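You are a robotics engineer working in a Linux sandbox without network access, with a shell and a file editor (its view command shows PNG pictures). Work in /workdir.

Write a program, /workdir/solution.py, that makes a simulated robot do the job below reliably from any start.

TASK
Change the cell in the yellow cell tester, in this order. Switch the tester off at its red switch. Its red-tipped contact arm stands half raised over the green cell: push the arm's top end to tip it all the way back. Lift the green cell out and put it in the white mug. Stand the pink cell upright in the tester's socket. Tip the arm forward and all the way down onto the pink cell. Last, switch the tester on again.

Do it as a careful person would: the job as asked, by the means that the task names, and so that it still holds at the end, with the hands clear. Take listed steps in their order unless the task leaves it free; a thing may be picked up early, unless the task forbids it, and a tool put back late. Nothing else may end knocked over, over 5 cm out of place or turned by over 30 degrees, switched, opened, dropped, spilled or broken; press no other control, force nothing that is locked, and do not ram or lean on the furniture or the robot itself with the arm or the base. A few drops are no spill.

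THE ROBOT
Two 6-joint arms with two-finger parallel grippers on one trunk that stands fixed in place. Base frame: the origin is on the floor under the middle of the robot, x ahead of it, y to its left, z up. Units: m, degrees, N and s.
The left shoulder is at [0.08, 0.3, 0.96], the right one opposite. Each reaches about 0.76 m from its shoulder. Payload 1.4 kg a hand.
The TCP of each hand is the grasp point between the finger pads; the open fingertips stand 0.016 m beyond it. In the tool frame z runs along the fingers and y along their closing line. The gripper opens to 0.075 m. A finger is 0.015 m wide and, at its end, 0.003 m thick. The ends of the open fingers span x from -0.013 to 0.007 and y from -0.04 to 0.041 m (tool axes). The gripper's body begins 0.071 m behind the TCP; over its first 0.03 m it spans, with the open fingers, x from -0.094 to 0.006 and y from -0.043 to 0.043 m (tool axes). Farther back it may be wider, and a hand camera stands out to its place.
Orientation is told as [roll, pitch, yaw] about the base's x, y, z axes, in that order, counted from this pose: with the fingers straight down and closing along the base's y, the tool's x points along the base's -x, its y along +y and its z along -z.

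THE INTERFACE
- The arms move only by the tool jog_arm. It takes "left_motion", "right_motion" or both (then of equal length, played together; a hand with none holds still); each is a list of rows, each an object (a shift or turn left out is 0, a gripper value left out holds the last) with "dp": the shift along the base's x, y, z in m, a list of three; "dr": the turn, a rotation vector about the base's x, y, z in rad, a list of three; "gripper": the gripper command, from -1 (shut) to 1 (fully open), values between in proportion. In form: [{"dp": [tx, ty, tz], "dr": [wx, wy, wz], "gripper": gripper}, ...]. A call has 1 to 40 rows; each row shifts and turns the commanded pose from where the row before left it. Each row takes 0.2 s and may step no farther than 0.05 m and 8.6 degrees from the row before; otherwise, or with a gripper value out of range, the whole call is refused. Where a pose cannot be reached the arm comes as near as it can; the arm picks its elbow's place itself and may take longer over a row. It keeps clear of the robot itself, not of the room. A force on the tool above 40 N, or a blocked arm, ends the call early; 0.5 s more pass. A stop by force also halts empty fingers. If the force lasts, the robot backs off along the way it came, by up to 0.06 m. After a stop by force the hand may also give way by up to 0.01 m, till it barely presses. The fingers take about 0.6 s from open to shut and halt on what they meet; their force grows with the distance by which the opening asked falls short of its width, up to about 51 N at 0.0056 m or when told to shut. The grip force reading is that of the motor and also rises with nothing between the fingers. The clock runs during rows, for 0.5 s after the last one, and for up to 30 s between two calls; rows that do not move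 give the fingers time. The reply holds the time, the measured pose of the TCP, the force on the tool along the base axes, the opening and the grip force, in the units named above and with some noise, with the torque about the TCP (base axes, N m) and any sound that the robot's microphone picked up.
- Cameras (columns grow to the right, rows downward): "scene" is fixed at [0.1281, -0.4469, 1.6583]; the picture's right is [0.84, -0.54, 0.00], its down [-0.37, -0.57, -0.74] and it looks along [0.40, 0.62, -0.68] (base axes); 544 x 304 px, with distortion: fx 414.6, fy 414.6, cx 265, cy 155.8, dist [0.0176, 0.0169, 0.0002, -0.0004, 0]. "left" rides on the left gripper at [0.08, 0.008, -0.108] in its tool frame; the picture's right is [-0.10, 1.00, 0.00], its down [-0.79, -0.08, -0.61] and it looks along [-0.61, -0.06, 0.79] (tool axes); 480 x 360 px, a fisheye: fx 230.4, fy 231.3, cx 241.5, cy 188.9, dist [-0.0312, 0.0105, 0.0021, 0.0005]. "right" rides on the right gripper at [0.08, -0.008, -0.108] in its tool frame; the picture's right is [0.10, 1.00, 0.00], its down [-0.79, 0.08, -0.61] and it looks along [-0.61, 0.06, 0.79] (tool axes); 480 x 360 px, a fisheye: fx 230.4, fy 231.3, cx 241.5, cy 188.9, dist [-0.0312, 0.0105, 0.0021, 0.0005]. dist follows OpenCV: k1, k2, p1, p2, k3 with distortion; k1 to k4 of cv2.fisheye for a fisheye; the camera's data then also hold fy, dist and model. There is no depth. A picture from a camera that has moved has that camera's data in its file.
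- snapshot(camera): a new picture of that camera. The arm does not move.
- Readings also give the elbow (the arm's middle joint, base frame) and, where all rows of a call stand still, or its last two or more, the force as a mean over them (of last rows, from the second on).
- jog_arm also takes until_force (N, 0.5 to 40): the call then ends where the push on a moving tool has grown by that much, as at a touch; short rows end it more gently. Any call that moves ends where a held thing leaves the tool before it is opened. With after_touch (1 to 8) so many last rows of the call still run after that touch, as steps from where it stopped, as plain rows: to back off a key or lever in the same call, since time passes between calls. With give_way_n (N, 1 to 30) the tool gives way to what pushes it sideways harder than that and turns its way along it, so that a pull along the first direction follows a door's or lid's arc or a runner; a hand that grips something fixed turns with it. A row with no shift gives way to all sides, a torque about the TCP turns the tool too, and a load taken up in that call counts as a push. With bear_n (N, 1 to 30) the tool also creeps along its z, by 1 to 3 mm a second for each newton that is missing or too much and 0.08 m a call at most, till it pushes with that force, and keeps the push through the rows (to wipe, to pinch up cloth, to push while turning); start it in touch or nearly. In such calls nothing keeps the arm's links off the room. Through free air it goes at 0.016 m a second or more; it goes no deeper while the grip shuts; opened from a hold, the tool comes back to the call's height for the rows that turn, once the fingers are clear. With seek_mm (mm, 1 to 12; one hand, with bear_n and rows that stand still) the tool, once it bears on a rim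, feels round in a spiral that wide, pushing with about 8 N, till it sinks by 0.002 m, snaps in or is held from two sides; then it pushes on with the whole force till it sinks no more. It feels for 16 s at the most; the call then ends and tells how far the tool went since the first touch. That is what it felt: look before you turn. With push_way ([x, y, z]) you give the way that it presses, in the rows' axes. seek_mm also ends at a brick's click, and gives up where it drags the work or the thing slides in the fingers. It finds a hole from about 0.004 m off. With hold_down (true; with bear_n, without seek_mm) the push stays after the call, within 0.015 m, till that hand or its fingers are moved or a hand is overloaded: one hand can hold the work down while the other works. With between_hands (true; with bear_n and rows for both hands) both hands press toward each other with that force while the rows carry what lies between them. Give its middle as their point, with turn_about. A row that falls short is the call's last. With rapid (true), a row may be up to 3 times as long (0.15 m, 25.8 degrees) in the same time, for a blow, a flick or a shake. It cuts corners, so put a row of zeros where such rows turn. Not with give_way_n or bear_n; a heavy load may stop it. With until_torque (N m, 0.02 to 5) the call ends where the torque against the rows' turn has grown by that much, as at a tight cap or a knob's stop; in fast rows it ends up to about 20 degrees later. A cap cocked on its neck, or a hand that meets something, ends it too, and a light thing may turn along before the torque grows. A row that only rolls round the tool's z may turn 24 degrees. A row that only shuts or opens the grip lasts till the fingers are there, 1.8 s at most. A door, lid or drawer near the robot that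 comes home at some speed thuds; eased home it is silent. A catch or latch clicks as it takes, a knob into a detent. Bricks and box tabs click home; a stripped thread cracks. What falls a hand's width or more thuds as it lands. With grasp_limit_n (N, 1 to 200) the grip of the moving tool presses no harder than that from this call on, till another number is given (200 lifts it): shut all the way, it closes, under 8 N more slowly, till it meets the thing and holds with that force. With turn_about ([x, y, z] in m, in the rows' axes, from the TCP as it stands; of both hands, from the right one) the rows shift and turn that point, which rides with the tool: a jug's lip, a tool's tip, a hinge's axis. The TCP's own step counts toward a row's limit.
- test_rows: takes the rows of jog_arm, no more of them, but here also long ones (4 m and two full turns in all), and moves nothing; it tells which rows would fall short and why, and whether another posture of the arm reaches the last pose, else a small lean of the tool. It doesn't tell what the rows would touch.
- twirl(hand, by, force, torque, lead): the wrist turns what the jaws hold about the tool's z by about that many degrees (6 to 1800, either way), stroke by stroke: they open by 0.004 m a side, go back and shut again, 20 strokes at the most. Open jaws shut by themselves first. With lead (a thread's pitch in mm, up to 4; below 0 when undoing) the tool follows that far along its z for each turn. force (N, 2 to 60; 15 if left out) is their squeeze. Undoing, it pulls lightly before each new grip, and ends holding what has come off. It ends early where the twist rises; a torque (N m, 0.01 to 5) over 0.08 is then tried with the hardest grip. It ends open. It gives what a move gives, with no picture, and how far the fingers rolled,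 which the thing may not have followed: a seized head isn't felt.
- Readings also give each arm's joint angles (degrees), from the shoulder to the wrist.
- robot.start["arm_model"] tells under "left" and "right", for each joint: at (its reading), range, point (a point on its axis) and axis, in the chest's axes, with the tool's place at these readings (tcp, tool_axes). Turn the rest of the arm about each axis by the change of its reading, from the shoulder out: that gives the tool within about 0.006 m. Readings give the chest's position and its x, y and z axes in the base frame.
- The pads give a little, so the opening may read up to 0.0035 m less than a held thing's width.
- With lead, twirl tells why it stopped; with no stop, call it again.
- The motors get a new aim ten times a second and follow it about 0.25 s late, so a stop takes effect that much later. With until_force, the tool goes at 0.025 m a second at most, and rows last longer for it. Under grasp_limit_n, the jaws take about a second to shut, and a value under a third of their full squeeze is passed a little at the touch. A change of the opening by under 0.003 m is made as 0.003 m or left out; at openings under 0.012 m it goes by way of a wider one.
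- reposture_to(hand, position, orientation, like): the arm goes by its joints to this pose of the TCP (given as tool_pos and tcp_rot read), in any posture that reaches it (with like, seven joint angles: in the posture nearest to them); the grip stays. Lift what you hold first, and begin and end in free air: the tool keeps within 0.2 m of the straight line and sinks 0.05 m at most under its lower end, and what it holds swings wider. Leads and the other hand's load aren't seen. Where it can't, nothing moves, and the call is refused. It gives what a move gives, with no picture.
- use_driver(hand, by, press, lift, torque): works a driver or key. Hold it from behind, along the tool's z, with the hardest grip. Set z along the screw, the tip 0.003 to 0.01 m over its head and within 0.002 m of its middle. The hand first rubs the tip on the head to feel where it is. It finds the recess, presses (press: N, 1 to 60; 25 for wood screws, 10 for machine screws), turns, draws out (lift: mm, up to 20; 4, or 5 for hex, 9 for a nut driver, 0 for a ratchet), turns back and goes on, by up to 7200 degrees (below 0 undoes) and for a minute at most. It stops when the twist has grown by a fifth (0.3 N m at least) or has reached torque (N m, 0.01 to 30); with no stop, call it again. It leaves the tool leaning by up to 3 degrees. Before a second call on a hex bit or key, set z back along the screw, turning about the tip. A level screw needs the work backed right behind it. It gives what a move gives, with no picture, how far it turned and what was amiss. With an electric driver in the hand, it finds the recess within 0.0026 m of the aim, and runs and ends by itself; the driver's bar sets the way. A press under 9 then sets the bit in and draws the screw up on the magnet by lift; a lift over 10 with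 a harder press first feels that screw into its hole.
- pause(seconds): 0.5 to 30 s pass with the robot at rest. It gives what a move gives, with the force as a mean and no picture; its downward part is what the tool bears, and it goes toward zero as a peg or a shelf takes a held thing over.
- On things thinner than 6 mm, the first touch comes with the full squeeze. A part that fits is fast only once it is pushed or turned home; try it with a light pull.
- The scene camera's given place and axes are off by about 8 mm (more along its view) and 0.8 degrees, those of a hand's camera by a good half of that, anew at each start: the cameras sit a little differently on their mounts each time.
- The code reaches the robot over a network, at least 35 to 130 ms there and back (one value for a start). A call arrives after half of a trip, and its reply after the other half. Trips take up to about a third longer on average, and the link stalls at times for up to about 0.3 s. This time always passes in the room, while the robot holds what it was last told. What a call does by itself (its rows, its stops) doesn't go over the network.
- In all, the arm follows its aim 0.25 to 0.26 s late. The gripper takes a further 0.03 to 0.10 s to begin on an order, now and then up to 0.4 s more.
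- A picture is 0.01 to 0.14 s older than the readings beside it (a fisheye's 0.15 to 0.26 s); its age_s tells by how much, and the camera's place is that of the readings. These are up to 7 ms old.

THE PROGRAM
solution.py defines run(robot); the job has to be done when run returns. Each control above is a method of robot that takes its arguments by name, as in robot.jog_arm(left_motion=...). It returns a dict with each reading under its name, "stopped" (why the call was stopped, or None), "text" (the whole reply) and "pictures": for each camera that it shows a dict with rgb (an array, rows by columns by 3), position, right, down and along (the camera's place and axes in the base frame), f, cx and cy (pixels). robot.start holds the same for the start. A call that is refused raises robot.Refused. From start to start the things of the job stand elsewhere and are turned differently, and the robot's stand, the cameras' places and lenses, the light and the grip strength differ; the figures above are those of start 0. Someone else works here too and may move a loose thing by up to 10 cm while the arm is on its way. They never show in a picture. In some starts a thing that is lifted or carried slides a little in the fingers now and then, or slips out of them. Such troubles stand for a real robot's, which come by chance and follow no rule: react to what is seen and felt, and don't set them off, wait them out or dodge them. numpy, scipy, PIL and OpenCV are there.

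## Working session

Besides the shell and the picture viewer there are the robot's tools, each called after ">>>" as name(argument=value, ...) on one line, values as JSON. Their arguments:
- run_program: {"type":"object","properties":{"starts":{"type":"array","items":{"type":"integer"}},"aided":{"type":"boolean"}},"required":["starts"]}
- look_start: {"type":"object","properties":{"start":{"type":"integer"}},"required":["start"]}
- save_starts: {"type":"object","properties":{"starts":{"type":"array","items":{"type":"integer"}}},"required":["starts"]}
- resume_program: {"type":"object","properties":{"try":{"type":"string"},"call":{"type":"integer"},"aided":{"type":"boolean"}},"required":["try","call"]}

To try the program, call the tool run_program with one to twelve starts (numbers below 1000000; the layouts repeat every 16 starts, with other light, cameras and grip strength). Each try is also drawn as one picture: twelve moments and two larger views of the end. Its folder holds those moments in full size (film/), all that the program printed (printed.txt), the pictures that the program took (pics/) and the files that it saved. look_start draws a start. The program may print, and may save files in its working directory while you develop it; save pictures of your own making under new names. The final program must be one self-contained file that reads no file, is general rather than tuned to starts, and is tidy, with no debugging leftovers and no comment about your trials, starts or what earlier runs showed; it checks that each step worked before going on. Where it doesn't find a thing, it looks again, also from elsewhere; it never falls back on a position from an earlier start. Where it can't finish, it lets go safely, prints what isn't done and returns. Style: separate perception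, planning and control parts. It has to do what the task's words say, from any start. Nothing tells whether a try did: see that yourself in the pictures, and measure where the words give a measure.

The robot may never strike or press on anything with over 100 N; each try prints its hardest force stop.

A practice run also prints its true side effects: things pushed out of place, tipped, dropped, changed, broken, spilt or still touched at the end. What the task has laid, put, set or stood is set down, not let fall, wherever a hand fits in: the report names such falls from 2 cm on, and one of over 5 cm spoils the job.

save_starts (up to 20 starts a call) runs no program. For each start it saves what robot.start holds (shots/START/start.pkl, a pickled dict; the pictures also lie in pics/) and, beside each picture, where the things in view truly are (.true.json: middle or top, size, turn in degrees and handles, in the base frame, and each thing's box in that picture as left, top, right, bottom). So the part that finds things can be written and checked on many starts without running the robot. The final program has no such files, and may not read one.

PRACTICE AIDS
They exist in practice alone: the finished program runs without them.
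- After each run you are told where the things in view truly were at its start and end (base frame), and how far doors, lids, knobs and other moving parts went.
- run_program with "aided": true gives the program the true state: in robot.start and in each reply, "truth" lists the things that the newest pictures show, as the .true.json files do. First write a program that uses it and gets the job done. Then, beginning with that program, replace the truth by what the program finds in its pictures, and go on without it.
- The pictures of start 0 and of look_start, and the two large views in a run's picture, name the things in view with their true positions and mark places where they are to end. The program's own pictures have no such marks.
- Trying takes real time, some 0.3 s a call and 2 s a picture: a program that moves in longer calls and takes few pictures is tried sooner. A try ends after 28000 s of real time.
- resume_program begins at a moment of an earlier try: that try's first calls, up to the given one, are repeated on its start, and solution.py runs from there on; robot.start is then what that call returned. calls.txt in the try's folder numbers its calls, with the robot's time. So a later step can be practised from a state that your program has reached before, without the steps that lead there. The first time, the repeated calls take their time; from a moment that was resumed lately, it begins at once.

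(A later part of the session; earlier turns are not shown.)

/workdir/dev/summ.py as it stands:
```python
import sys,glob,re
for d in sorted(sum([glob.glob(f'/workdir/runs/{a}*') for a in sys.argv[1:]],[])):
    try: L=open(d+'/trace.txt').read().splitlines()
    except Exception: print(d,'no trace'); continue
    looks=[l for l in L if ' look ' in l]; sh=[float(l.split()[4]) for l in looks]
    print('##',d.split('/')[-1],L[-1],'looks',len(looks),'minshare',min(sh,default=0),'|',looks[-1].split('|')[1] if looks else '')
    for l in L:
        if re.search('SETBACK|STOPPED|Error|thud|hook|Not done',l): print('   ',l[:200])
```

>>> run_program(starts=[30022,31023,32024,33025,34026,35027,36028,37029,38030,39031,40032,41033])

```text
start 30022: the program ran to its end; ended at 294 s after 148 calls; force stops 0; side effects: none; picture: runs/017_start30022/film.png
truly, at the start (base frame, m): cell tester power switch middle [0.556, 0.011, 0.914], turned to 44.0 degrees (shut 0.0, open 44.0); cell tester contact arm middle [0.644, -0.03, 1.004], turned to 44.9 degrees (shut 0.0, open 100.0); lithium cell middle [0.63, -0.03, 0.943], turned 0.0 degrees; blank mug middle [0.615, -0.178, 0.907], turned 0.0 degrees; lithium cell middle [0.488, 0.051, 0.893], turned 90.0 degrees; cell tester socket top [0.63, -0.03, 0.91], turned -90.0 degrees; memory stick middle [0.556, -0.249, 0.864], turned -80.0 degrees; memory stick middle [0.537, -0.185, 0.864], turned -74.0 degrees; lithium cell middle [0.55, 0.16, 0.893], turned 0.0 degrees; unprogrammed circuit board middle [0.56, 0.48, 0.866], turned -83.0 degrees; brass nozzle middle [0.54, -0.5, 0.869], turned 0.0 degrees; cell charger power switch middle [0.687, 0.244, 0.905], turned to -0.0 degrees (shut 0.0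, open 44.0); programming jig start button middle [0.679, 0.41, 0.9], slid to -0.0 (shut 0.0, open 0.004); pasted circuit board middle [0.56, 0.58, 0.866], turned -90.0 degrees; ball bearing middle [0.54, -0.6, 0.865], turned 0.0 degrees; cell tester middle [0.607, -0.03, 0.918], turned -90.0 degrees
truly, at the end (base frame, m): cell tester power switch middle [0.556, 0.011, 0.914], turned to 44.0 degrees (shut 0.0, open 44.0); cell tester contact arm middle [0.635, -0.03, 0.982], turned to 0.3 degrees (shut 0.0, open 100.0); lithium cell middle [0.627, -0.156, 0.897], turned 3.0 degrees; blank mug middle [0.615, -0.178, 0.907], turned 0.0 degrees; lithium cell middle [0.631, -0.03, 0.943], turned 77.0 degrees; cell tester socket top [0.63, -0.03, 0.91], turned -90.0 degrees; lithium cell middle [0.55, 0.16, 0.893], turned 0.0 degrees; memory stick middle [0.556, -0.249, 0.864], turned -80.0 degrees; memory stick middle [0.537, -0.185, 0.864], turned -74.0 degrees; cell charger power switch middle [0.687, 0.244, 0.905], turned to -0.0 degrees (shut 0.0, open 44.0); file dock start button middle [0.674, -0.284, 0.9], slid to -0.0 (shut 0.0, open 0.004); unprogrammed circuit board middle [0.56, 0.48, 0.866], turned -83.0 degrees; programming jig start button middle [0.679, 0.41, 0.9], slid to -0.0 (shut 0.0, open 0.004); cell tester middle [0.607, -0.03, 0.918], turned -90.0 degrees; brass nozzle middle [0.54, -0.5, 0.869], turned 0.0 degrees; cell charger middle [0.757, 0.2, 0.918], turned -90.0 degrees
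truly, parts that move: cell tester power switch turns from 0 (shut) to 44 (open) degrees: 44 at the start, 0 to 44 on the way, 44 at the end; cell tester contact arm turns from 0 (shut) to 100 (open) degrees: 44.9 at the start, 0.3 to 100 on the way, 0.3 at the end; cell charger power switch turns from 0 (shut) to 44 (open) degrees: -0 at the start, -0 to -0 on the way, -0 at the end; programming jig start button slides from 0 (shut) to 4 (open) mm: -0 at the start, -0 to -0 on the way, -0 at the end; cell charger left contact arm turns from 0 (shut) to 100 (open) degrees: 100 at the start, 100 to 100 on the way, 100 at the end; file dock start button slides from 0 (shut) to 4 (open) mm: -0 at the start, -0 to -0 on the way, -0 at the end; electronics bench second drawer slides from 0 (shut) to 340 (open) mm: 0 at the start, 0 to 0 on the way, 0 at the end; cell charger right contact arm turns from 0 (shut) to 100 (open) degrees: 100 at the start, 100 to 100 on the way, 100 at the end

start 31023: the program ran to its end; ended at 289 s after 141 calls; force stops 0; side effects: none; picture: runs/017_start31023/film.png
truly, at the start (base frame, m): cell tester power switch middle [0.556, 0.061, 0.914], turned to 44.0 degrees (shut 0.0, open 44.0); cell tester contact arm middle [0.644, 0.02, 1.004], turned to 44.9 degrees (shut 0.0, open 100.0); lithium cell middle [0.63, 0.02, 0.943], turned 0.0 degrees; blank mug middle [0.615, -0.128, 0.907], turned 0.0 degrees; lithium cell middle [0.517, 0.17, 0.893], turned 123.0 degrees; cell tester socket top [0.63, 0.02, 0.91], turned -90.0 degrees; lithium cell middle [0.55, 0.21, 0.893], turned 0.0 degrees; memory stick middle [0.556, -0.199, 0.864], turned -80.0 degrees; brass nozzle middle [0.54, -0.45, 0.869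], turned 0.0 degrees; memory stick middle [0.537, -0.135, 0.864], turned -74.0 degrees; unprogrammed circuit board middle [0.56, 0.53, 0.866], turned -83.0 degrees; file dock start button middle [0.674, -0.234, 0.9], slid to -0.0 (shut 0.0, open 0.004); cell charger power switch middle [0.687, 0.294, 0.905], turned to -0.0 degrees (shut 0.0, open 44.0); ball bearing middle [0.54, -0.55, 0.865], turned 0.0 degrees; programming jig start button middle [0.679, 0.46, 0.9], slid to -0.0 (shut 0.0, open 0.004); cell tester middle [0.607, 0.02, 0.918], turned -90.0 degrees
truly, at the end (base frame, m): cell tester power switch middle [0.557, 0.062, 0.914], turned to 44.0 degrees (shut 0.0, open 44.0); cell tester contact arm middle [0.635, 0.02, 0.982], turned to 0.3 degrees (shut 0.0, open 100.0); blank mug middle [0.615, -0.128, 0.907], turned 0.0 degrees; lithium cell middle [0.631, 0.02, 0.943], turned 112.0 degrees; cell tester socket top [0.63, 0.02, 0.91], turned -91.0 degrees; lithium cell middle [0.55, 0.21, 0.893], turned 0.0 degrees; memory stick middle [0.556, -0.199, 0.864], turned -80.0 degrees; memory stick middle [0.537, -0.135, 0.864], turned -74.0 degrees; file dock start button middle [0.674, -0.234, 0.9], slid to -0.0 (shut 0.0, open 0.004); cell charger power switch middle [0.687, 0.294, 0.905], turned to -0.0 degrees (shut 0.0, open 44.0); brass nozzle middle [0.54, -0.45, 0.869], turned 0.0 degrees; cell tester middle [0.607, 0.02, 0.918], turned -91.0 degrees; programming jig start button middle [0.679, 0.46, 0.9], slid to -0.0 (shut 0.0, open 0.004); unprogrammed circuit board middle [0.56, 0.53, 0.866], turned -83.0 degrees; cell charger middle [0.757, 0.25, 0.918], turned -90.0 degrees; ball bearing middle [0.54, -0.55, 0.865], turned 0.0 degrees
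truly, parts that move: cell tester power switch turns from 0 (shut) to 44 (open) degrees: 44 at the start, -0 to 44 on the way, 44 at the end; cell tester contact arm turns from 0 (shut) to 100 (open) degrees: 44.9 at the start, 0.1 to 100 on the way, 0.3 at the end; file dock start button slides from 0 (shut) to 4 (open) mm: -0 at the start, -0 to -0 on the way, -0 at the end; cell charger power switch turns from 0 (shut) to 44 (open) degrees: -0 at the start, -0 to -0 on the way, -0 at the end; programming jig start button slides from 0 (shut) to 4 (open) mm: -0 at the start, -0 to -0 on the way, -0 at the end; electronics bench second drawer slides from 0 (shut) to 340 (open) mm: 0 at the start, 0 to 0 on the way, 0 at the end; cell charger right contact arm turns from 0 (shut) to 100 (open) degrees: 100 at the start, 100 to 100 on the way, 100 at the end; cell charger left contact arm turns from 0 (shut) to 100 (open) degrees: 100 at the start, 100 to 100 on the way, 100 at the end

start 32024: the program ran to its end; ended at 284 s after 146 calls; force stops 0; side effects: none; picture: runs/017_start32024/film.png
truly, at the start (base frame, m): cell tester power switch middle [0.556, 0.011, 0.914], turned to 44.0 degrees (shut 0.0, open 44.0); cell tester contact arm middle [0.644, -0.03, 1.004], turned to 44.9 degrees (shut 0.0, open 100.0); lithium cell middle [0.63, -0.03, 0.943], turned 0.0 degrees; blank mug middle [0.615, -0.178, 0.907], turned 0.0 degrees; lithium cell middle [0.598, 0.106, 0.893], turned 123.0 degrees; cell tester socket top [0.63, -0.03, 0.91], turned -90.0 degrees; memory stick middle [0.556, -0.249, 0.864], turned -80.0 degrees; memory stick middle [0.537, -0.185, 0.864], turned -74.0 degrees; lithium cell middle [0.55,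 0.16, 0.893], turned 0.0 degrees; unprogrammed circuit board middle [0.56, 0.48, 0.866], turned -83.0 degrees; brass nozzle middle [0.54, -0.5, 0.869], turned 0.0 degrees; file dock start button middle [0.674, -0.284, 0.9], slid to -0.0 (shut 0.0, open 0.004); cell charger power switch middle [0.687, 0.244, 0.905], turned to -0.0 degrees (shut 0.0, open 44.0); programming jig start button middle [0.679, 0.41, 0.9], slid to -0.0 (shut 0.0, open 0.004); pasted circuit board middle [0.56, 0.58, 0.866], turned -90.0 degrees; ball bearing middle [0.54, -0.6, 0.865], turned 0.0 degrees
truly, at the end (base frame, m): cell tester power switch middle [0.557, 0.011, 0.914], turned to 44.0 degrees (shut 0.0, open 44.0); cell tester contact arm middle [0.636, -0.03, 0.982], turned to 0.3 degrees (shut 0.0, open 100.0); blank mug middle [0.614, -0.179, 0.907], turned -1.0 degrees; lithium cell middle [0.632, -0.029, 0.943], turned 111.0 degrees; cell tester socket top [0.631, -0.03, 0.91], turned -90.0 degrees; lithium cell middle [0.55, 0.16, 0.893], turned 0.0 degrees; memory stick middle [0.556, -0.249, 0.864], turned -80.0 degrees; memory stick middle [0.537, -0.185, 0.864], turned -74.0 degrees; cell charger power switch middle [0.687, 0.244, 0.905], turned to -0.0 degrees (shut 0.0, open 44.0); file dock start button middle [0.674, -0.284, 0.9], slid to -0.0 (shut 0.0, open 0.004); unprogrammed circuit board middle [0.56, 0.48, 0.866], turned -83.0 degrees; programming jig start button middle [0.679, 0.41, 0.9], slid to -0.0 (shut 0.0, open 0.004); brass nozzle middle [0.54, -0.5, 0.869], turned 0.0 degrees; cell tester middle [0.608, -0.03, 0.918], turned -90.0 degrees; cell charger middle [0.757, 0.2, 0.918], turned -90.0 degrees; cell charger left contact arm middle [0.828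, 0.245, 1.014], turned to 100.0 degrees (shut 0.0, open 100.0)
truly, parts that move: cell tester power switch turns from 0 (shut) to 44 (open) degrees: 44 at the start, -0 to 44 on the way, 44 at the end; cell tester contact arm turns from 0 (shut) to 100 (open) degrees: 44.9 at the start, 0.1 to 100 on the way, 0.3 at the end; file dock start button slides from 0 (shut) to 4 (open) mm: -0 at the start, -0 to -0 on the way, -0 at the end; cell charger power switch turns from 0 (shut) to 44 (open) degrees: -0 at the start, -0 to -0 on the way, -0 at the end; programming jig start button slides from 0 (shut) to 4 (open) mm: -0 at the start, -0 to -0 on the way, -0 at the end; electronics bench second drawer slides from 0 (shut) to 340 (open) mm: 0 at the start, 0 to 0 on the way, 0 at the end; cell charger right contact arm turns from 0 (shut) to 100 (open) degrees: 100 at the start, 100 to 100 on the way, 100 at the end; cell charger left contact arm turns from 0 (shut) to 100 (open) degrees: 100 at the start, 100 to 100 on the way, 100 at the end

start 33025: the program ran to its end; ended at 276 s after 136 calls; force stops 0; side effects: none; picture: runs/017_start33025/film.png
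truly, at the start (base frame, m): cell tester power switch middle [0.556, 0.011, 0.914], turned to 44.0 degrees (shut 0.0, open 44.0); cell tester contact arm middle [0.644, -0.03, 1.004], turned to 44.9 degrees (shut 0.0, open 100.0); lithium cell middle [0.63, -0.03, 0.943], turned 0.0 degrees; blank mug middle [0.615, -0.178, 0.907], turned 0.0 degrees; lithium cell middle [0.598, 0.102, 0.893], turned 88.0 degrees; cell tester socket top [0.63, -0.03, 0.91], turned -90.0 degrees; memory stick middle [0.556, -0.249, 0.864], turned -80.0 degrees; memory stick middle [0.537, -0.185, 0.864], turned -74.0 degrees; lithium cell middle [0.55, 0.16, 0.893], turned 0.0 degrees; unprogrammed circuit board middle [0.56, 0.48, 0.866], turned -83.0 degrees; brass nozzle middle [0.54, -0.5, 0.869], turned 0.0 degrees; cell charger power switch middle [0.687, 0.244, 0.905], turned to -0.0 degrees (shut 0.0, open 44.0); programming jig start button middle [0.679, 0.41, 0.9], slid to -0.0 (shut 0.0, open 0.004); pasted circuit board middle [0.56, 0.58, 0.866], turned -90.0 degrees; ball bearing middle [0.54, -0.6, 0.865], turned 0.0 degrees; cell tester middle [0.607, -0.03, 0.918], turned -90.0 degrees
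truly, at the end (base frame, m): cell tester power switch middle [0.557, 0.011, 0.914], turned to 44.0 degrees (shut 0.0, open 44.0); cell tester contact arm middle [0.636, -0.03, 0.982], turned to 0.3 degrees (shut 0.0, open 100.0); blank mug middle [0.615, -0.178, 0.907], turned -1.0 degrees; lithium cell middle [0.633, -0.029, 0.943], turned 77.0 degrees; cell tester socket top [0.631, -0.03, 0.91], turned -90.0 degrees; lithium cell middle [0.55, 0.16, 0.893], turned 0.0 degrees; memory stick middle [0.556, -0.249, 0.864], turned -80.0 degrees; memory stick middle [0.537, -0.185, 0.864], turned -74.0 degrees; file dock start button middle [0.674, -0.284, 0.9], slid to -0.0 (shut 0.0, open 0.004); cell charger power switch middle [0.687, 0.244, 0.905], turned to -0.0 degrees (shut 0.0, open 44.0); brass nozzle middle [0.54, -0.5, 0.869], turned 0.0 degrees; cell tester middle [0.608, -0.03, 0.918], turned -90.0 degrees; unprogrammed circuit board middle [0.56, 0.48, 0.866], turned -83.0 degrees; programming jig start button middle [0.679, 0.41, 0.9], slid to -0.0 (shut 0.0, open 0.004); cell charger middle [0.757, 0.2, 0.918], turned -90.0 degrees; cell charger left contact arm middle [0.828, 0.245, 1.014], turned to 100.0 degrees (shut 0.0, open 100.0)
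truly, parts that move: cell tester power switch turns from 0 (shut) to 44 (open) degrees: 44 at the start, -0 to 44 on the way, 44 at the end; cell tester contact arm turns from 0 (shut) to 100 (open) degrees: 44.9 at the start, 0.2 to 100 on the way, 0.3 at the end; cell charger power switch turns from 0 (shut) to 44 (open) degrees: -0 at the start, -0 to -0 on the way, -0 at the end; programming jig start button slides from 0 (shut) to 4 (open) mm: -0 at the start, -0 to -0 on the way, -0 at the end; cell charger left contact arm turns from 0 (shut) to 100 (open) degrees: 100 at the start, 100 to 100 on the way, 100 at the end; file dock start button slides from 0 (shut) to 4 (open) mm: -0 at the start, -0 to -0 on the way, -0 at the end; electronics bench second drawer slides from 0 (shut) to 340 (open) mm: 0 at the start, 0 to 0 on the way, 0 at the end; cell charger right contact arm turns from 0 (shut) to 100 (open) degrees: 100 at the start, 100 to 100 on the way, 100 at the end

start 34026: the program ran to its end; ended at 302 s after 142 calls; force stops 0; side effects: none; picture: runs/017_start34026/film.png
truly, at the start (base frame, m): cell tester power switch middle [0.606, 0.111, 0.914], turned to 44.0 degrees (shut 0.0, open 44.0); cell tester contact arm middle [0.694, 0.07, 1.004], turned to 44.9 degrees (shut 0.0, open 100.0); lithium cell middle [0.68, 0.07, 0.943], turned 0.0 degrees; blank mug middle [0.665, -0.078, 0.907], turned 0.0 degrees; lithium cell middle [0.575, 0.345, 0.893], turned -86.0 degrees; cell tester socket top [0.68, 0.07, 0.91], turned -90.0 degrees; lithium cell middle [0.6, 0.26, 0.893], turned 0.0 degrees; brass nozzle middle [0.59, -0.4, 0.869], turned 0.0 degrees; memory stick middle [0.606, -0.149, 0.864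], turned -80.0 degrees; ball bearing middle [0.59, -0.5, 0.865], turned 0.0 degrees; memory stick middle [0.587, -0.085, 0.864], turned -74.0 degrees; cell charger power switch middle [0.737, 0.344, 0.905], turned to -0.0 degrees (shut 0.0, open 44.0); file dock start button middle [0.724, -0.184, 0.9], slid to -0.0 (shut 0.0, open 0.004); cell tester middle [0.657, 0.07, 0.918], turned -90.0 degrees; unprogrammed circuit board middle [0.61, 0.58, 0.866], turned -83.0 degrees; electronics bench second drawer middle [0.692, 0.12, 0.746], slid to 0.0 (shut 0.0, open 0.34)
truly, at the end (base frame, m): cell tester power switch middle [0.606, 0.112, 0.914], turned to 44.0 degrees (shut 0.0, open 44.0); cell tester contact arm middle [0.685, 0.07, 0.982], turned to 0.3 degrees (shut 0.0, open 100.0); blank mug middle [0.665, -0.078, 0.907], turned -1.0 degrees; lithium cell middle [0.682, 0.07, 0.943], turned -113.0 degrees; cell tester socket top [0.68, 0.07, 0.91], turned -91.0 degrees; lithium cell middle [0.6, 0.26, 0.893], turned 0.0 degrees; memory stick middle [0.606, -0.149, 0.864], turned -80.0 degrees; brass nozzle middle [0.59, -0.4, 0.869], turned 0.0 degrees; memory stick middle [0.587, -0.085, 0.864], turned -74.0 degrees; file dock start button middle [0.724, -0.184, 0.9], slid to -0.0 (shut 0.0, open 0.004); cell tester middle [0.657, 0.07, 0.918], turned -91.0 degrees; ball bearing middle [0.59, -0.5, 0.865], turned 0.0 degrees; cell charger power switch middle [0.737, 0.344, 0.905], turned to -0.0 degrees (shut 0.0, open 44.0); coil winder bobbin middle [0.83, -0.356, 0.97], turned to -0.0 degrees (shut 0.0, open 360.0); cell charger middle [0.807, 0.3, 0.918], turned -90.0 degrees; programming jig start button middle [0.729, 0.511, 0.9], slid to -0.0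 (shut 0.0, open 0.004)
truly, parts that move: cell tester power switch turns from 0 (shut) to 44 (open) degrees: 44 at the start, -0 to 44 on the way, 44 at the end; cell tester contact arm turns from 0 (shut) to 100 (open) degrees: 44.9 at the start, 0.1 to 100 on the way, 0.3 at the end; cell charger power switch turns from 0 (shut) to 44 (open) degrees: -0 at the start, -0 to -0 on the way, -0 at the end; file dock start button slides from 0 (shut) to 4 (open) mm: -0 at the start, -0 to -0 on the way, -0 at the end; electronics bench second drawer slides from 0 (shut) to 340 (open) mm: 0 at the start, 0 to 0 on the way, 0 at the end; electronics bench third drawer slides from 0 (shut) to 340 (open) mm: 0 at the start, 0 to 0 on the way, 0 at the end; coil winder bobbin turns from 0 (shut) to 360 (open) degrees: -0 at the start, -0 to -0 on the way, -0 at the end; programming jig start button slides from 0 (shut) to 4 (open) mm: -0 at the start, -0 to -0 on the way, -0 at the end

start 35027: the program ran to its end; ended at 289 s after 143 calls; force stops 0; side effects: none; picture: runs/017_start35027/film.png
truly, at the start (base frame, m): cell tester power switch middle [0.556, 0.011, 0.914], turned to 44.0 degrees (shut 0.0, open 44.0); cell tester contact arm middle [0.644, -0.03, 1.004], turned to 44.9 degrees (shut 0.0, open 100.0); lithium cell middle [0.63, -0.03, 0.943], turned 0.0 degrees; blank mug middle [0.615, -0.178, 0.907], turned 0.0 degrees; lithium cell middle [0.607, 0.082, 0.893], turned 119.0 degrees; cell tester socket top [0.63, -0.03, 0.91], turned -90.0 degrees; memory stick middle [0.556, -0.249, 0.864], turned -80.0 degrees; memory stick middle [0.537, -0.185, 0.864], turned -74.0 degrees; lithium cell middle [0.55, 0.16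, 0.893], turned 0.0 degrees; unprogrammed circuit board middle [0.56, 0.48, 0.866], turned -83.0 degrees; brass nozzle middle [0.54, -0.5, 0.869], turned 0.0 degrees; file dock start button middle [0.674, -0.284, 0.9], slid to -0.0 (shut 0.0, open 0.004); cell charger power switch middle [0.687, 0.244, 0.905], turned to -0.0 degrees (shut 0.0, open 44.0); programming jig start button middle [0.679, 0.41, 0.9], slid to -0.0 (shut 0.0, open 0.004); pasted circuit board middle [0.56, 0.58, 0.866], turned -90.0 degrees; ball bearing middle [0.54, -0.6, 0.865], turned 0.0 degrees
truly, at the end (base frame, m): cell tester power switch middle [0.553, 0.01, 0.914], turned to 44.0 degrees (shut 0.0, open 44.0); cell tester contact arm middle [0.633, -0.029, 0.982], turned to 0.3 degrees (shut 0.0, open 100.0); blank mug middle [0.615, -0.178, 0.907], turned 0.0 degrees; lithium cell middle [0.629, -0.03, 0.943], turned 114.0 degrees; cell tester socket top [0.629, -0.029, 0.91], turned -89.0 degrees; memory stick middle [0.556, -0.249, 0.864], turned -80.0 degrees; memory stick middle [0.537, -0.185, 0.864], turned -74.0 degrees; lithium cell middle [0.55, 0.16, 0.893], turned 0.0 degrees; file dock start button middle [0.674, -0.284, 0.9], slid to -0.0 (shut 0.0, open 0.004); cell charger power switch middle [0.687, 0.244, 0.905], turned to -0.0 degrees (shut 0.0, open 44.0); brass nozzle middle [0.54, -0.5, 0.869], turned 0.0 degrees; cell tester middle [0.606, -0.029, 0.918], turned -89.0 degrees; unprogrammed circuit board middle [0.56, 0.48, 0.866], turned -83.0 degrees; programming jig start button middle [0.679, 0.41, 0.9], slid to -0.0 (shut 0.0, open 0.004); cell charger middle [0.757, 0.2, 0.918], turned -90.0 degrees; cell charger left contact arm middle [0.828,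 0.245, 1.014], turned to 100.0 degrees (shut 0.0, open 100.0)
truly, parts that move: cell tester power switch turns from 0 (shut) to 44 (open) degrees: 44 at the start, 0 to 44 on the way, 44 at the end; cell tester contact arm turns from 0 (shut) to 100 (open) degrees: 44.9 at the start, 0.1 to 100 on the way, 0.3 at the end; file dock start button slides from 0 (shut) to 4 (open) mm: -0 at the start, -0 to -0 on the way, -0 at the end; cell charger power switch turns from 0 (shut) to 44 (open) degrees: -0 at the start, -0 to -0 on the way, -0 at the end; programming jig start button slides from 0 (shut) to 4 (open) mm: -0 at the start, -0 to -0 on the way, -0 at the end; electronics bench second drawer slides from 0 (shut) to 340 (open) mm: 0 at the start, 0 to 0 on the way, 0 at the end; cell charger right contact arm turns from 0 (shut) to 100 (open) degrees: 100 at the start, 100 to 100 on the way, 100 at the end; cell charger left contact arm turns from 0 (shut) to 100 (open) degrees: 100 at the start, 100 to 100 on the way, 100 at the end

start 36028: the program ran to its end; ended at 285 s after 142 calls; force stops 0; side effects: none; picture: runs/017_start36028/film.png
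truly, at the start (base frame, m): cell tester power switch middle [0.556, 0.011, 0.914], turned to 44.0 degrees (shut 0.0, open 44.0); cell tester contact arm middle [0.644, -0.03, 1.004], turned to 44.9 degrees (shut 0.0, open 100.0); lithium cell middle [0.63, -0.03, 0.943], turned 0.0 degrees; blank mug middle [0.615, -0.178, 0.907], turned 0.0 degrees; lithium cell middle [0.54, 0.244, 0.893], turned 36.0 degrees; cell tester socket top [0.63, -0.03, 0.91], turned -90.0 degrees; memory stick middle [0.556, -0.249, 0.864], turned -80.0 degrees; memory stick middle [0.537, -0.185, 0.864], turned -74.0 degrees; lithium cell middle [0.55, 0.16, 0.893], turned 0.0 degrees; unprogrammed circuit board middle [0.56, 0.48, 0.866], turned -83.0 degrees; brass nozzle middle [0.54, -0.5, 0.869], turned 0.0 degrees; file dock start button middle [0.674, -0.284, 0.9], slid to -0.0 (shut 0.0, open 0.004); cell charger power switch middle [0.687, 0.244, 0.905], turned to -0.0 degrees (shut 0.0, open 44.0); programming jig start button middle [0.679, 0.41, 0.9], slid to -0.0 (shut 0.0, open 0.004); pasted circuit board middle [0.56, 0.58, 0.866], turned -90.0 degrees; ball bearing middle [0.54, -0.6, 0.865], turned 0.0 degrees
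truly, at the end (base frame, m): cell tester power switch middle [0.557, 0.012, 0.914], turned to 44.0 degrees (shut 0.0, open 44.0); cell tester contact arm middle [0.636, -0.03, 0.982], turned to 0.3 degrees (shut 0.0, open 100.0); blank mug middle [0.614, -0.178, 0.907], turned 0.0 degrees; lithium cell middle [0.631, -0.03, 0.943], turned 13.0 degrees; cell tester socket top [0.631, -0.03, 0.91], turned -91.0 degrees; lithium cell middle [0.55, 0.16, 0.893], turned 0.0 degrees; memory stick middle [0.556, -0.249, 0.864], turned -80.0 degrees; memory stick middle [0.537, -0.185, 0.864], turned -74.0 degrees; file dock start button middle [0.674, -0.284, 0.9], slid to -0.0 (shut 0.0, open 0.004); cell charger power switch middle [0.687, 0.244, 0.905], turned to -0.0 degrees (shut 0.0, open 44.0); cell tester middle [0.608, -0.03, 0.918], turned -91.0 degrees; unprogrammed circuit board middle [0.56, 0.48, 0.866], turned -83.0 degrees; brass nozzle middle [0.54, -0.5, 0.869], turned 0.0 degrees; programming jig start button middle [0.679, 0.41, 0.9], slid to -0.0 (shut 0.0, open 0.004); cell charger middle [0.757, 0.2, 0.918], turned -90.0 degrees; cell charger left contact arm middle [0.828, 0.245, 1.014], turned to 100.0 degrees (shut 0.0, open 100.0)
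truly, parts that move: cell tester power switch turns from 0 (shut) to 44 (open) degrees: 44 at the start, -0 to 44 on the way, 44 at the end; cell tester contact arm turns from 0 (shut) to 100 (open) degrees: 44.9 at the start, 0.1 to 100 on the way, 0.3 at the end; file dock start button slides from 0 (shut) to 4 (open) mm: -0 at the start, -0 to -0 on the way, -0 at the end; cell charger power switch turns from 0 (shut) to 44 (open) degrees: -0 at the start, -0 to -0 on the way, -0 at the end; programming jig start button slides from 0 (shut) to 4 (open) mm: -0 at the start, -0 to -0 on the way, -0 at the end; electronics bench second drawer slides from 0 (shut) to 340 (open) mm: 0 at the start, 0 to 0 on the way, 0 at the end; cell charger right contact arm turns from 0 (shut) to 100 (open) degrees: 100 at the start, 100 to 100 on the way, 100 at the end; cell charger left contact arm turns from 0 (shut) to 100 (open) degrees: 100 at the start, 100 to 100 on the way, 100 at the end

start 37029: the program ran to its end; ended at 288 s after 155 calls; force stops 0; side effects: none; picture: runs/017_start37029/film.png
truly, at the start (base frame, m): cell tester power switch middle [0.556, 0.011, 0.914], turned to 44.0 degrees (shut 0.0, open 44.0); cell tester contact arm middle [0.644, -0.03, 1.004], turned to 44.9 degrees (shut 0.0, open 100.0); lithium cell middle [0.63, -0.03, 0.943], turned 0.0 degrees; blank mug middle [0.615, -0.178, 0.907], turned 0.0 degrees; lithium cell middle [0.596, 0.26, 0.893], turned 113.0 degrees; cell tester socket top [0.63, -0.03, 0.91], turned -90.0 degrees; memory stick middle [0.556, -0.249, 0.864], turned -80.0 degrees; memory stick middle [0.537, -0.185, 0.864], turned -74.0 degrees; lithium cell middle [0.55, 0.16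, 0.893], turned 0.0 degrees; brass nozzle middle [0.54, -0.5, 0.869], turned 0.0 degrees; unprogrammed circuit board middle [0.56, 0.48, 0.866], turned -83.0 degrees; file dock start button middle [0.674, -0.284, 0.9], slid to -0.0 (shut 0.0, open 0.004); cell charger power switch middle [0.687, 0.244, 0.905], turned to -0.0 degrees (shut 0.0, open 44.0); programming jig start button middle [0.679, 0.41, 0.9], slid to -0.0 (shut 0.0, open 0.004); pasted circuit board middle [0.56, 0.58, 0.866], turned -90.0 degrees; ball bearing middle [0.54, -0.6, 0.865], turned 0.0 degrees
truly, at the end (base frame, m): cell tester power switch middle [0.557, 0.011, 0.914], turned to 44.0 degrees (shut 0.0, open 44.0); cell tester contact arm middle [0.635, -0.03, 0.982], turned to 0.3 degrees (shut 0.0, open 100.0); blank mug middle [0.615, -0.178, 0.907], turned 0.0 degrees; lithium cell middle [0.632, -0.03, 0.943], turned 86.0 degrees; cell tester socket top [0.631, -0.03, 0.91], turned -90.0 degrees; lithium cell middle [0.55, 0.16, 0.893], turned 0.0 degrees; memory stick middle [0.556, -0.249, 0.864], turned -80.0 degrees; memory stick middle [0.537, -0.185, 0.864], turned -74.0 degrees; cell charger power switch middle [0.687, 0.244, 0.905], turned to -0.0 degrees (shut 0.0, open 44.0); file dock start button middle [0.674, -0.284, 0.9], slid to -0.0 (shut 0.0, open 0.004); unprogrammed circuit board middle [0.56, 0.48, 0.866], turned -83.0 degrees; programming jig start button middle [0.679, 0.41, 0.9], slid to -0.0 (shut 0.0, open 0.004); cell tester middle [0.608, -0.03, 0.918], turned -90.0 degrees; brass nozzle middle [0.54, -0.5, 0.869], turned 0.0 degrees; cell charger middle [0.757, 0.2, 0.918], turned -90.0 degrees; cell charger left contact arm middle [0.828, 0.245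, 1.014], turned to 100.0 degrees (shut 0.0, open 100.0)
truly, parts that move: cell tester power switch turns from 0 (shut) to 44 (open) degrees: 44 at the start, -0 to 44 on the way, 44 at the end; cell tester contact arm turns from 0 (shut) to 100 (open) degrees: 44.9 at the start, 0.1 to 100 on the way, 0.3 at the end; file dock start button slides from 0 (shut) to 4 (open) mm: -0 at the start, -0 to -0 on the way, -0 at the end; cell charger power switch turns from 0 (shut) to 44 (open) degrees: -0 at the start, -0 to -0 on the way, -0 at the end; programming jig start button slides from 0 (shut) to 4 (open) mm: -0 at the start, -0 to -0 on the way, -0 at the end; electronics bench second drawer slides from 0 (shut) to 340 (open) mm: 0 at the start, 0 to 0 on the way, 0 at the end; cell charger right contact arm turns from 0 (shut) to 100 (open) degrees: 100 at the start, 100 to 100 on the way, 100 at the end; cell charger left contact arm turns from 0 (shut) to 100 (open) degrees: 100 at the start, 100 to 100 on the way, 100 at the end

start 38030: the program ran to its end; ended at 291 s after 153 calls; force stops 0; side effects: none; picture: runs/017_start38030/film.png
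truly, at the start (base frame, m): cell tester power switch middle [0.556, 0.011, 0.914], turned to 44.0 degrees (shut 0.0, open 44.0); cell tester contact arm middle [0.644, -0.03, 1.004], turned to 44.9 degrees (shut 0.0, open 100.0); lithium cell middle [0.63, -0.03, 0.943], turned 0.0 degrees; blank mug middle [0.615, -0.178, 0.907], turned 0.0 degrees; lithium cell middle [0.545, 0.233, 0.893], turned 170.0 degrees; cell tester socket top [0.63, -0.03, 0.91], turned -90.0 degrees; memory stick middle [0.556, -0.249, 0.864], turned -80.0 degrees; memory stick middle [0.537, -0.185, 0.864], turned -74.0 degrees; lithium cell middle [0.55, 0.16, 0.893], turned 0.0 degrees; unprogrammed circuit board middle [0.56, 0.48, 0.866], turned -83.0 degrees; brass nozzle middle [0.54, -0.5, 0.869], turned 0.0 degrees; file dock start button middle [0.674, -0.284, 0.9], slid to -0.0 (shut 0.0, open 0.004); cell charger power switch middle [0.687, 0.244, 0.905], turned to -0.0 degrees (shut 0.0, open 44.0); programming jig start button middle [0.679, 0.41, 0.9], slid to -0.0 (shut 0.0, open 0.004); pasted circuit board middle [0.56, 0.58, 0.866], turned -90.0 degrees; ball bearing middle [0.54, -0.6, 0.865], turned 0.0 degrees
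truly, at the end (base frame, m): cell tester power switch middle [0.557, 0.011, 0.914], turned to 44.0 degrees (shut 0.0, open 44.0); cell tester contact arm middle [0.636, -0.03, 0.982], turned to 0.3 degrees (shut 0.0, open 100.0); blank mug middle [0.615, -0.178, 0.907], turned 0.0 degrees; lithium cell middle [0.632, -0.03, 0.943], turned 148.0 degrees; cell tester socket top [0.631, -0.03, 0.91], turned -91.0 degrees; lithium cell middle [0.55, 0.16, 0.893], turned 0.0 degrees; memory stick middle [0.556, -0.249, 0.864], turned -80.0 degrees; memory stick middle [0.537, -0.185, 0.864], turned -74.0 degrees; file dock start button middle [0.674, -0.284, 0.9], slid to -0.0 (shut 0.0, open 0.004); cell charger power switch middle [0.687, 0.244, 0.905], turned to -0.0 degrees (shut 0.0, open 44.0); programming jig start button middle [0.679, 0.41, 0.9], slid to -0.0 (shut 0.0, open 0.004); unprogrammed circuit board middle [0.56, 0.48, 0.866], turned -83.0 degrees; cell tester middle [0.608, -0.03, 0.918], turned -91.0 degrees; brass nozzle middle [0.54, -0.5, 0.869], turned 0.0 degrees; cell charger middle [0.757, 0.2, 0.918], turned -90.0 degrees; cell charger left contact arm middle [0.828, 0.245, 1.014], turned to 100.0 degrees (shut 0.0, open 100.0)
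truly, parts that move: cell tester power switch turns from 0 (shut) to 44 (open) degrees: 44 at the start, -0 to 44 on the way, 44 at the end; cell tester contact arm turns from 0 (shut) to 100 (open) degrees: 44.9 at the start, 0.1 to 100 on the way, 0.3 at the end; file dock start button slides from 0 (shut) to 4 (open) mm: -0 at the start, -0 to -0 on the way, -0 at the end; cell charger power switch turns from 0 (shut) to 44 (open) degrees: -0 at the start, -0 to -0 on the way, -0 at the end; programming jig start button slides from 0 (shut) to 4 (open) mm: -0 at the start, -0 to -0 on the way, -0 at the end; electronics bench second drawer slides from 0 (shut) to 340 (open) mm: 0 at the start, 0 to 0 on the way, 0 at the end; cell charger right contact arm turns from 0 (shut) to 100 (open) degrees: 100 at the start, 100 to 100 on the way, 100 at the end; cell charger left contact arm turns from 0 (shut) to 100 (open) degrees: 100 at the start, 100 to 100 on the way, 100 at the end

start 39031: the program ran to its end; ended at 304 s after 155 calls; force stops 0; side effects: none; picture: runs/017_start39031/film.png
truly, at the start (base frame, m): cell tester power switch middle [0.556, 0.061, 0.914], turned to 44.0 degrees (shut 0.0, open 44.0); cell tester contact arm middle [0.644, 0.02, 1.004], turned to 44.9 degrees (shut 0.0, open 100.0); lithium cell middle [0.63, 0.02, 0.943], turned 0.0 degrees; blank mug middle [0.615, -0.128, 0.907], turned 0.0 degrees; lithium cell middle [0.578, 0.143, 0.893], turned 174.0 degrees; cell tester socket top [0.63, 0.02, 0.91], turned -90.0 degrees; lithium cell middle [0.55, 0.21, 0.893], turned 0.0 degrees; memory stick middle [0.556, -0.199, 0.864], turned -80.0 degrees; memory stick middle [0.537, -0.135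, 0.864], turned -74.0 degrees; unprogrammed circuit board middle [0.56, 0.53, 0.866], turned -83.0 degrees; cell charger power switch middle [0.687, 0.294, 0.905], turned to -0.0 degrees (shut 0.0, open 44.0); ball bearing middle [0.54, -0.55, 0.865], turned 0.0 degrees; programming jig start button middle [0.679, 0.46, 0.9], slid to -0.0 (shut 0.0, open 0.004); cell tester middle [0.607, 0.02, 0.918], turned -90.0 degrees; pasted circuit board middle [0.56, 0.63, 0.866], turned -90.0 degrees; electronics bench second drawer middle [0.642, 0.07, 0.746], slid to 0.0 (shut 0.0, open 0.34)
truly, at the end (base frame, m): cell tester power switch middle [0.556, 0.061, 0.914], turned to 44.0 degrees (shut 0.0, open 44.0); cell tester contact arm middle [0.635, 0.02, 0.982], turned to 0.3 degrees (shut 0.0, open 100.0); lithium cell middle [0.624, -0.105, 0.896], turned 2.0 degrees; blank mug middle [0.615, -0.128, 0.907], turned 0.0 degrees; lithium cell middle [0.632, 0.019, 0.943], turned 165.0 degrees; cell tester socket top [0.63, 0.02, 0.91], turned -90.0 degrees; lithium cell middle [0.55, 0.21, 0.893], turned 0.0 degrees; memory stick middle [0.556, -0.199, 0.864], turned -80.0 degrees; memory stick middle [0.537, -0.135, 0.864], turned -74.0 degrees; cell charger power switch middle [0.687, 0.294, 0.905], turned to -0.0 degrees (shut 0.0, open 44.0); file dock start button middle [0.674, -0.234, 0.9], slid to -0.0 (shut 0.0, open 0.004); brass nozzle middle [0.54, -0.45, 0.869], turned 0.0 degrees; cell tester middle [0.607, 0.02, 0.918], turned -90.0 degrees; programming jig start button middle [0.679, 0.46, 0.9], slid to -0.0 (shut 0.0, open 0.004); unprogrammed circuit board middle [0.56, 0.53, 0.866], turned -83.0 degrees; cell charger middle [0.757, 0.25, 0.918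], turned -90.0 degrees
truly, parts that move: cell tester power switch turns from 0 (shut) to 44 (open) degrees: 44 at the start, 0 to 44 on the way, 44 at the end; cell tester contact arm turns from 0 (shut) to 100 (open) degrees: 44.9 at the start, 0.1 to 100 on the way, 0.3 at the end; cell charger power switch turns from 0 (shut) to 44 (open) degrees: -0 at the start, -0 to -0 on the way, -0 at the end; programming jig start button slides from 0 (shut) to 4 (open) mm: -0 at the start, -0 to -0 on the way, -0 at the end; electronics bench second drawer slides from 0 (shut) to 340 (open) mm: 0 at the start, 0 to 0 on the way, 0 at the end; electronics bench third drawer slides from 0 (shut) to 340 (open) mm: 0 at the start, 0 to 0 on the way, 0 at the end; cell charger left contact arm turns from 0 (shut) to 100 (open) degrees: 100 at the start, 100 to 100 on the way, 100 at the end; file dock start button slides from 0 (shut) to 4 (open) mm: -0 at the start, -0 to -0 on the way, -0 at the end

start 40032: the program ran to its end; ended at 278 s after 144 calls; force stops 0; side effects: cell tipped; cell tipped; cell on the floor; cell was pushed out of place; cell was dropped, not set down; picture: runs/017_start40032/film.png
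truly, at the start (base frame, m): cell tester power switch middle [0.556, 0.011, 0.914], turned to 44.0 degrees (shut 0.0, open 44.0); cell tester contact arm middle [0.644, -0.03, 1.004], turned to 44.9 degrees (shut 0.0, open 100.0); lithium cell middle [0.63, -0.03, 0.943], turned 0.0 degrees; blank mug middle [0.615, -0.178, 0.907], turned 0.0 degrees; lithium cell middle [0.504, 0.202, 0.893], turned -34.0 degrees; cell tester socket top [0.63, -0.03, 0.91], turned -90.0 degrees; memory stick middle [0.556, -0.249, 0.864], turned -80.0 degrees; memory stick middle [0.537, -0.185, 0.864], turned -74.0 degrees; lithium cell middle [0.55, 0.16, 0.893], turned 0.0 degrees; brass nozzle middle [0.54, -0.5, 0.869], turned 0.0 degrees; unprogrammed circuit board middle [0.56, 0.48, 0.866], turned -83.0 degrees; file dock start button middle [0.674, -0.284, 0.9], slid to -0.0 (shut 0.0, open 0.004); cell charger power switch middle [0.687, 0.244, 0.905], turned to -0.0 degrees (shut 0.0, open 44.0); pasted circuit board middle [0.56, 0.58, 0.866], turned -90.0 degrees; ball bearing middle [0.54, -0.6, 0.865], turned 0.0 degrees; cell tester middle [0.607, -0.03, 0.918], turned -90.0 degrees
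truly, at the end (base frame, m): cell tester power switch middle [0.547, 0.011, 0.905], turned to -0.0 degrees (shut 0.0, open 44.0); cell tester contact arm middle [0.671, -0.03, 1.013], turned to 100.0 degrees (shut 0.0, open 100.0); blank mug middle [0.615, -0.178, 0.907], turned -1.0 degrees; lithium cell middle [0.327, 0.216, 0.009], turned -134.0 degrees; cell tester socket top [0.63, -0.03, 0.91], turned -90.0 degrees; memory stick middle [0.556, -0.249, 0.864], turned -80.0 degrees; memory stick middle [0.537, -0.185, 0.864], turned -74.0 degrees; lithium cell middle [0.601, 0.16, 0.869], turned -130.0 degrees; file dock start button middle [0.674, -0.284, 0.9], slid to -0.0 (shut 0.0, open 0.004); cell charger power switch middle [0.687, 0.244, 0.905], turned to -0.0 degrees (shut 0.0, open 44.0); unprogrammed circuit board middle [0.56, 0.48, 0.866], turned -83.0 degrees; programming jig start button middle [0.679, 0.41, 0.9], slid to -0.0 (shut 0.0, open 0.004); cell tester middle [0.607, -0.03, 0.918], turned -90.0 degrees; brass nozzle middle [0.54, -0.5, 0.869], turned 0.0 degrees; cell charger middle [0.757, 0.2, 0.918], turned -90.0 degrees; cell charger left contact arm middle [0.828, 0.245, 1.014], turned to 100.0 degrees (shut 0.0, open 100.0)
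truly, parts that move: cell tester power switch turns from 0 (shut) to 44 (open) degrees: 44 at the start, -0 to 44 on the way, -0 at the end; cell tester contact arm turns from 0 (shut) to 100 (open) degrees: 44.9 at the start, 44.7 to 100 on the way, 100 at the end; file dock start button slides from 0 (shut) to 4 (open) mm: -0 at the start, -0 to -0 on the way, -0 at the end; cell charger power switch turns from 0 (shut) to 44 (open) degrees: -0 at the start, -0 to -0 on the way, -0 at the end; programming jig start button slides from 0 (shut) to 4 (open) mm: -0 at the start, -0 to -0 on the way, -0 at the end; electronics bench second drawer slides from 0 (shut) to 340 (open) mm: 0 at the start, 0 to 0 on the way, 0 at the end; cell charger right contact arm turns from 0 (shut) to 100 (open) degrees: 100 at the start, 100 to 100 on the way, 100 at the end; cell charger left contact arm turns from 0 (shut) to 100 (open) degrees: 100 at the start, 100 to 100 on the way, 100 at the end
Stopped, as the pink cell is not found. Not done: stand the pink cell in the socket; lower the contact arm onto the pink cell; switch the tester on; make sure that it all holds

start 41033: the program ran to its end; ended at 310 s after 170 calls; force stops 0; side effects: none; picture: runs/017_start41033/film.png
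truly, at the start (base frame, m): cell tester power switch middle [0.556, 0.061, 0.914], turned to 44.0 degrees (shut 0.0, open 44.0); cell tester contact arm middle [0.644, 0.02, 1.004], turned to 44.9 degrees (shut 0.0, open 100.0); lithium cell middle [0.63, 0.02, 0.943], turned 0.0 degrees; blank mug middle [0.615, -0.128, 0.907], turned 0.0 degrees; lithium cell middle [0.493, 0.153, 0.893], turned 8.0 degrees; cell tester socket top [0.63, 0.02, 0.91], turned -90.0 degrees; lithium cell middle [0.55, 0.21, 0.893], turned 0.0 degrees; memory stick middle [0.556, -0.199, 0.864], turned -80.0 degrees; brass nozzle middle [0.54, -0.45, 0.869], turned 0.0 degrees; memory stick middle [0.537, -0.135, 0.864], turned -74.0 degrees; file dock start button middle [0.674, -0.234, 0.9], slid to -0.0 (shut 0.0, open 0.004); unprogrammed circuit board middle [0.56, 0.53, 0.866], turned -83.0 degrees; ball bearing middle [0.54, -0.55, 0.865], turned 0.0 degrees; cell charger power switch middle [0.687, 0.294, 0.905], turned to -0.0 degrees (shut 0.0, open 44.0); programming jig start button middle [0.679, 0.46, 0.9], slid to -0.0 (shut 0.0, open 0.004); cell tester middle [0.607, 0.02, 0.918], turned -90.0 degrees
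truly, at the end (base frame, m): cell tester power switch middle [0.557, 0.061, 0.914], turned to 44.0 degrees (shut 0.0, open 44.0); cell tester contact arm middle [0.635, 0.02, 0.982], turned to 0.3 degrees (shut 0.0, open 100.0); blank mug middle [0.615, -0.128, 0.907], turned 0.0 degrees; lithium cell middle [0.632, 0.02, 0.943], turned 2.0 degrees; cell tester socket top [0.631, 0.02, 0.91], turned -90.0 degrees; lithium cell middle [0.55, 0.21, 0.893], turned 0.0 degrees; memory stick middle [0.556, -0.199, 0.864], turned -80.0 degrees; memory stick middle [0.537, -0.135, 0.864], turned -74.0 degrees; file dock start button middle [0.674, -0.234, 0.9], slid to -0.0 (shut 0.0, open 0.004); brass nozzle middle [0.54, -0.45, 0.869], turned 0.0 degrees; cell charger power switch middle [0.687, 0.294, 0.905], turned to -0.0 degrees (shut 0.0, open 44.0); cell tester middle [0.608, 0.02, 0.918], turned -90.0 degrees; programming jig start button middle [0.679, 0.46, 0.9], slid to -0.0 (shut 0.0, open 0.004); unprogrammed circuit board middle [0.56, 0.53, 0.866], turned -83.0 degrees; cell charger middle [0.757, 0.25, 0.918], turned -90.0 degrees; ball bearing middle [0.54, -0.55, 0.865], turned 0.0 degrees
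truly, parts that move: cell tester power switch turns from 0 (shut) to 44 (open) degrees: 44 at the start, -0 to 44 on the way, 44 at the end; cell tester contact arm turns from 0 (shut) to 100 (open) degrees: 44.9 at the start, 0.1 to 100 on the way, 0.3 at the end; file dock start button slides from 0 (shut) to 4 (open) mm: -0 at the start, -0 to -0 on the way, -0 at the end; cell charger power switch turns from 0 (shut) to 44 (open) degrees: -0 at the start, -0 to -0 on the way, -0 at the end; programming jig start button slides from 0 (shut) to 4 (open) mm: -0 at the start, -0 to -0 on the way, -0 at the end; electronics bench second drawer slides from 0 (shut) to 340 (open) mm: 0 at the start, 0 to 0 on the way, 0 at the end; cell charger right contact arm turns from 0 (shut) to 100 (open) degrees: 100 at the start, 100 to 100 on the way, 100 at the end; cell charger left contact arm turns from 0 (shut) to 100 (open) degrees: 100 at the start, 100 to 100 on the way, 100 at the end
```

```bash
cd /workdir && python3 dev/summ.py 017 2>&1 | tail -30; ls runs | tail -15; cat dev/tr.sh
```

```text
## 017_start30022 [148] end 16:59:42 859 s real 24 cpu looks 47 minshare 0.0 |  
## 017_start31023 [141] end 17:02:07 880 s real 26 cpu looks 47 minshare 0.82 |  
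## 017_start32024 [146] end 17:01:48 864 s real 26 cpu looks 47 minshare 0.0 |  
## 017_start33025 [136] end 16:57:37 881 s real 26 cpu looks 45 minshare 0.66 |  
## 017_start34026 [142] end 17:00:13 892 s real 25 cpu looks 46 minshare 0.84 |  
## 017_start35027 [143] end 16:59:41 861 s real 27 cpu looks 46 minshare 0.0 |  
## 017_start36028 [142] end 16:58:07 911 s real 27 cpu looks 46 minshare 0.0 |  
## 017_start37029 [155] end 16:59:48 858 s real 24 cpu looks 50 minshare 0.0 |  
## 017_start38030 [153] end 17:02:40 906 s real 28 cpu looks 48 minshare 0.78 |  
## 017_start39031 [155] end 16:58:48 953 s real 27 cpu looks 49 minshare 0.79 |  
## 017_start40032 [144] end 17:01:53 864 s real 34 cpu looks 51 minshare 0.0 |  
    [70] STOPPED stopped in row 7 (left hand): the held thing left the tool; the commanded pose is now the measured one
    [70] SETBACK the pink cell is not in the hand
    [71] SOUND heard thud, thud
    [90] SETBACK the pink cell is not found
    [108] SETBACK the pink cell is not found
    [126] SETBACK the pink cell is not found
    [144] SETBACK the pink cell is not found
## 017_start41033 [170] end 16:59:35 998 s real 27 cpu looks 51 minshare 0.86 |  
016_start12
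016_start8
016_start9
017_start30022
017_start31023
017_start32024
017_start33025
017_start34026
017_start35027
017_start36028
017_start37029
017_start38030
017_start39031
017_start40032
017_start41033
#!/bin/bash
# run from to [width] [exclude]
awk -v a=$2 -v b=$3 '{n=substr($1,2)+0} n>=a&&n<=b' /workdir/runs/${1/_/_start}/trace.txt | grep -v "${5:-zzzz}" | sed 's/switch=/s/; s/arm=/a/; s/  */ /g; s/\[ /[/g; s/ \]/]/g' | cut -c1-${4:-140}; echo
```

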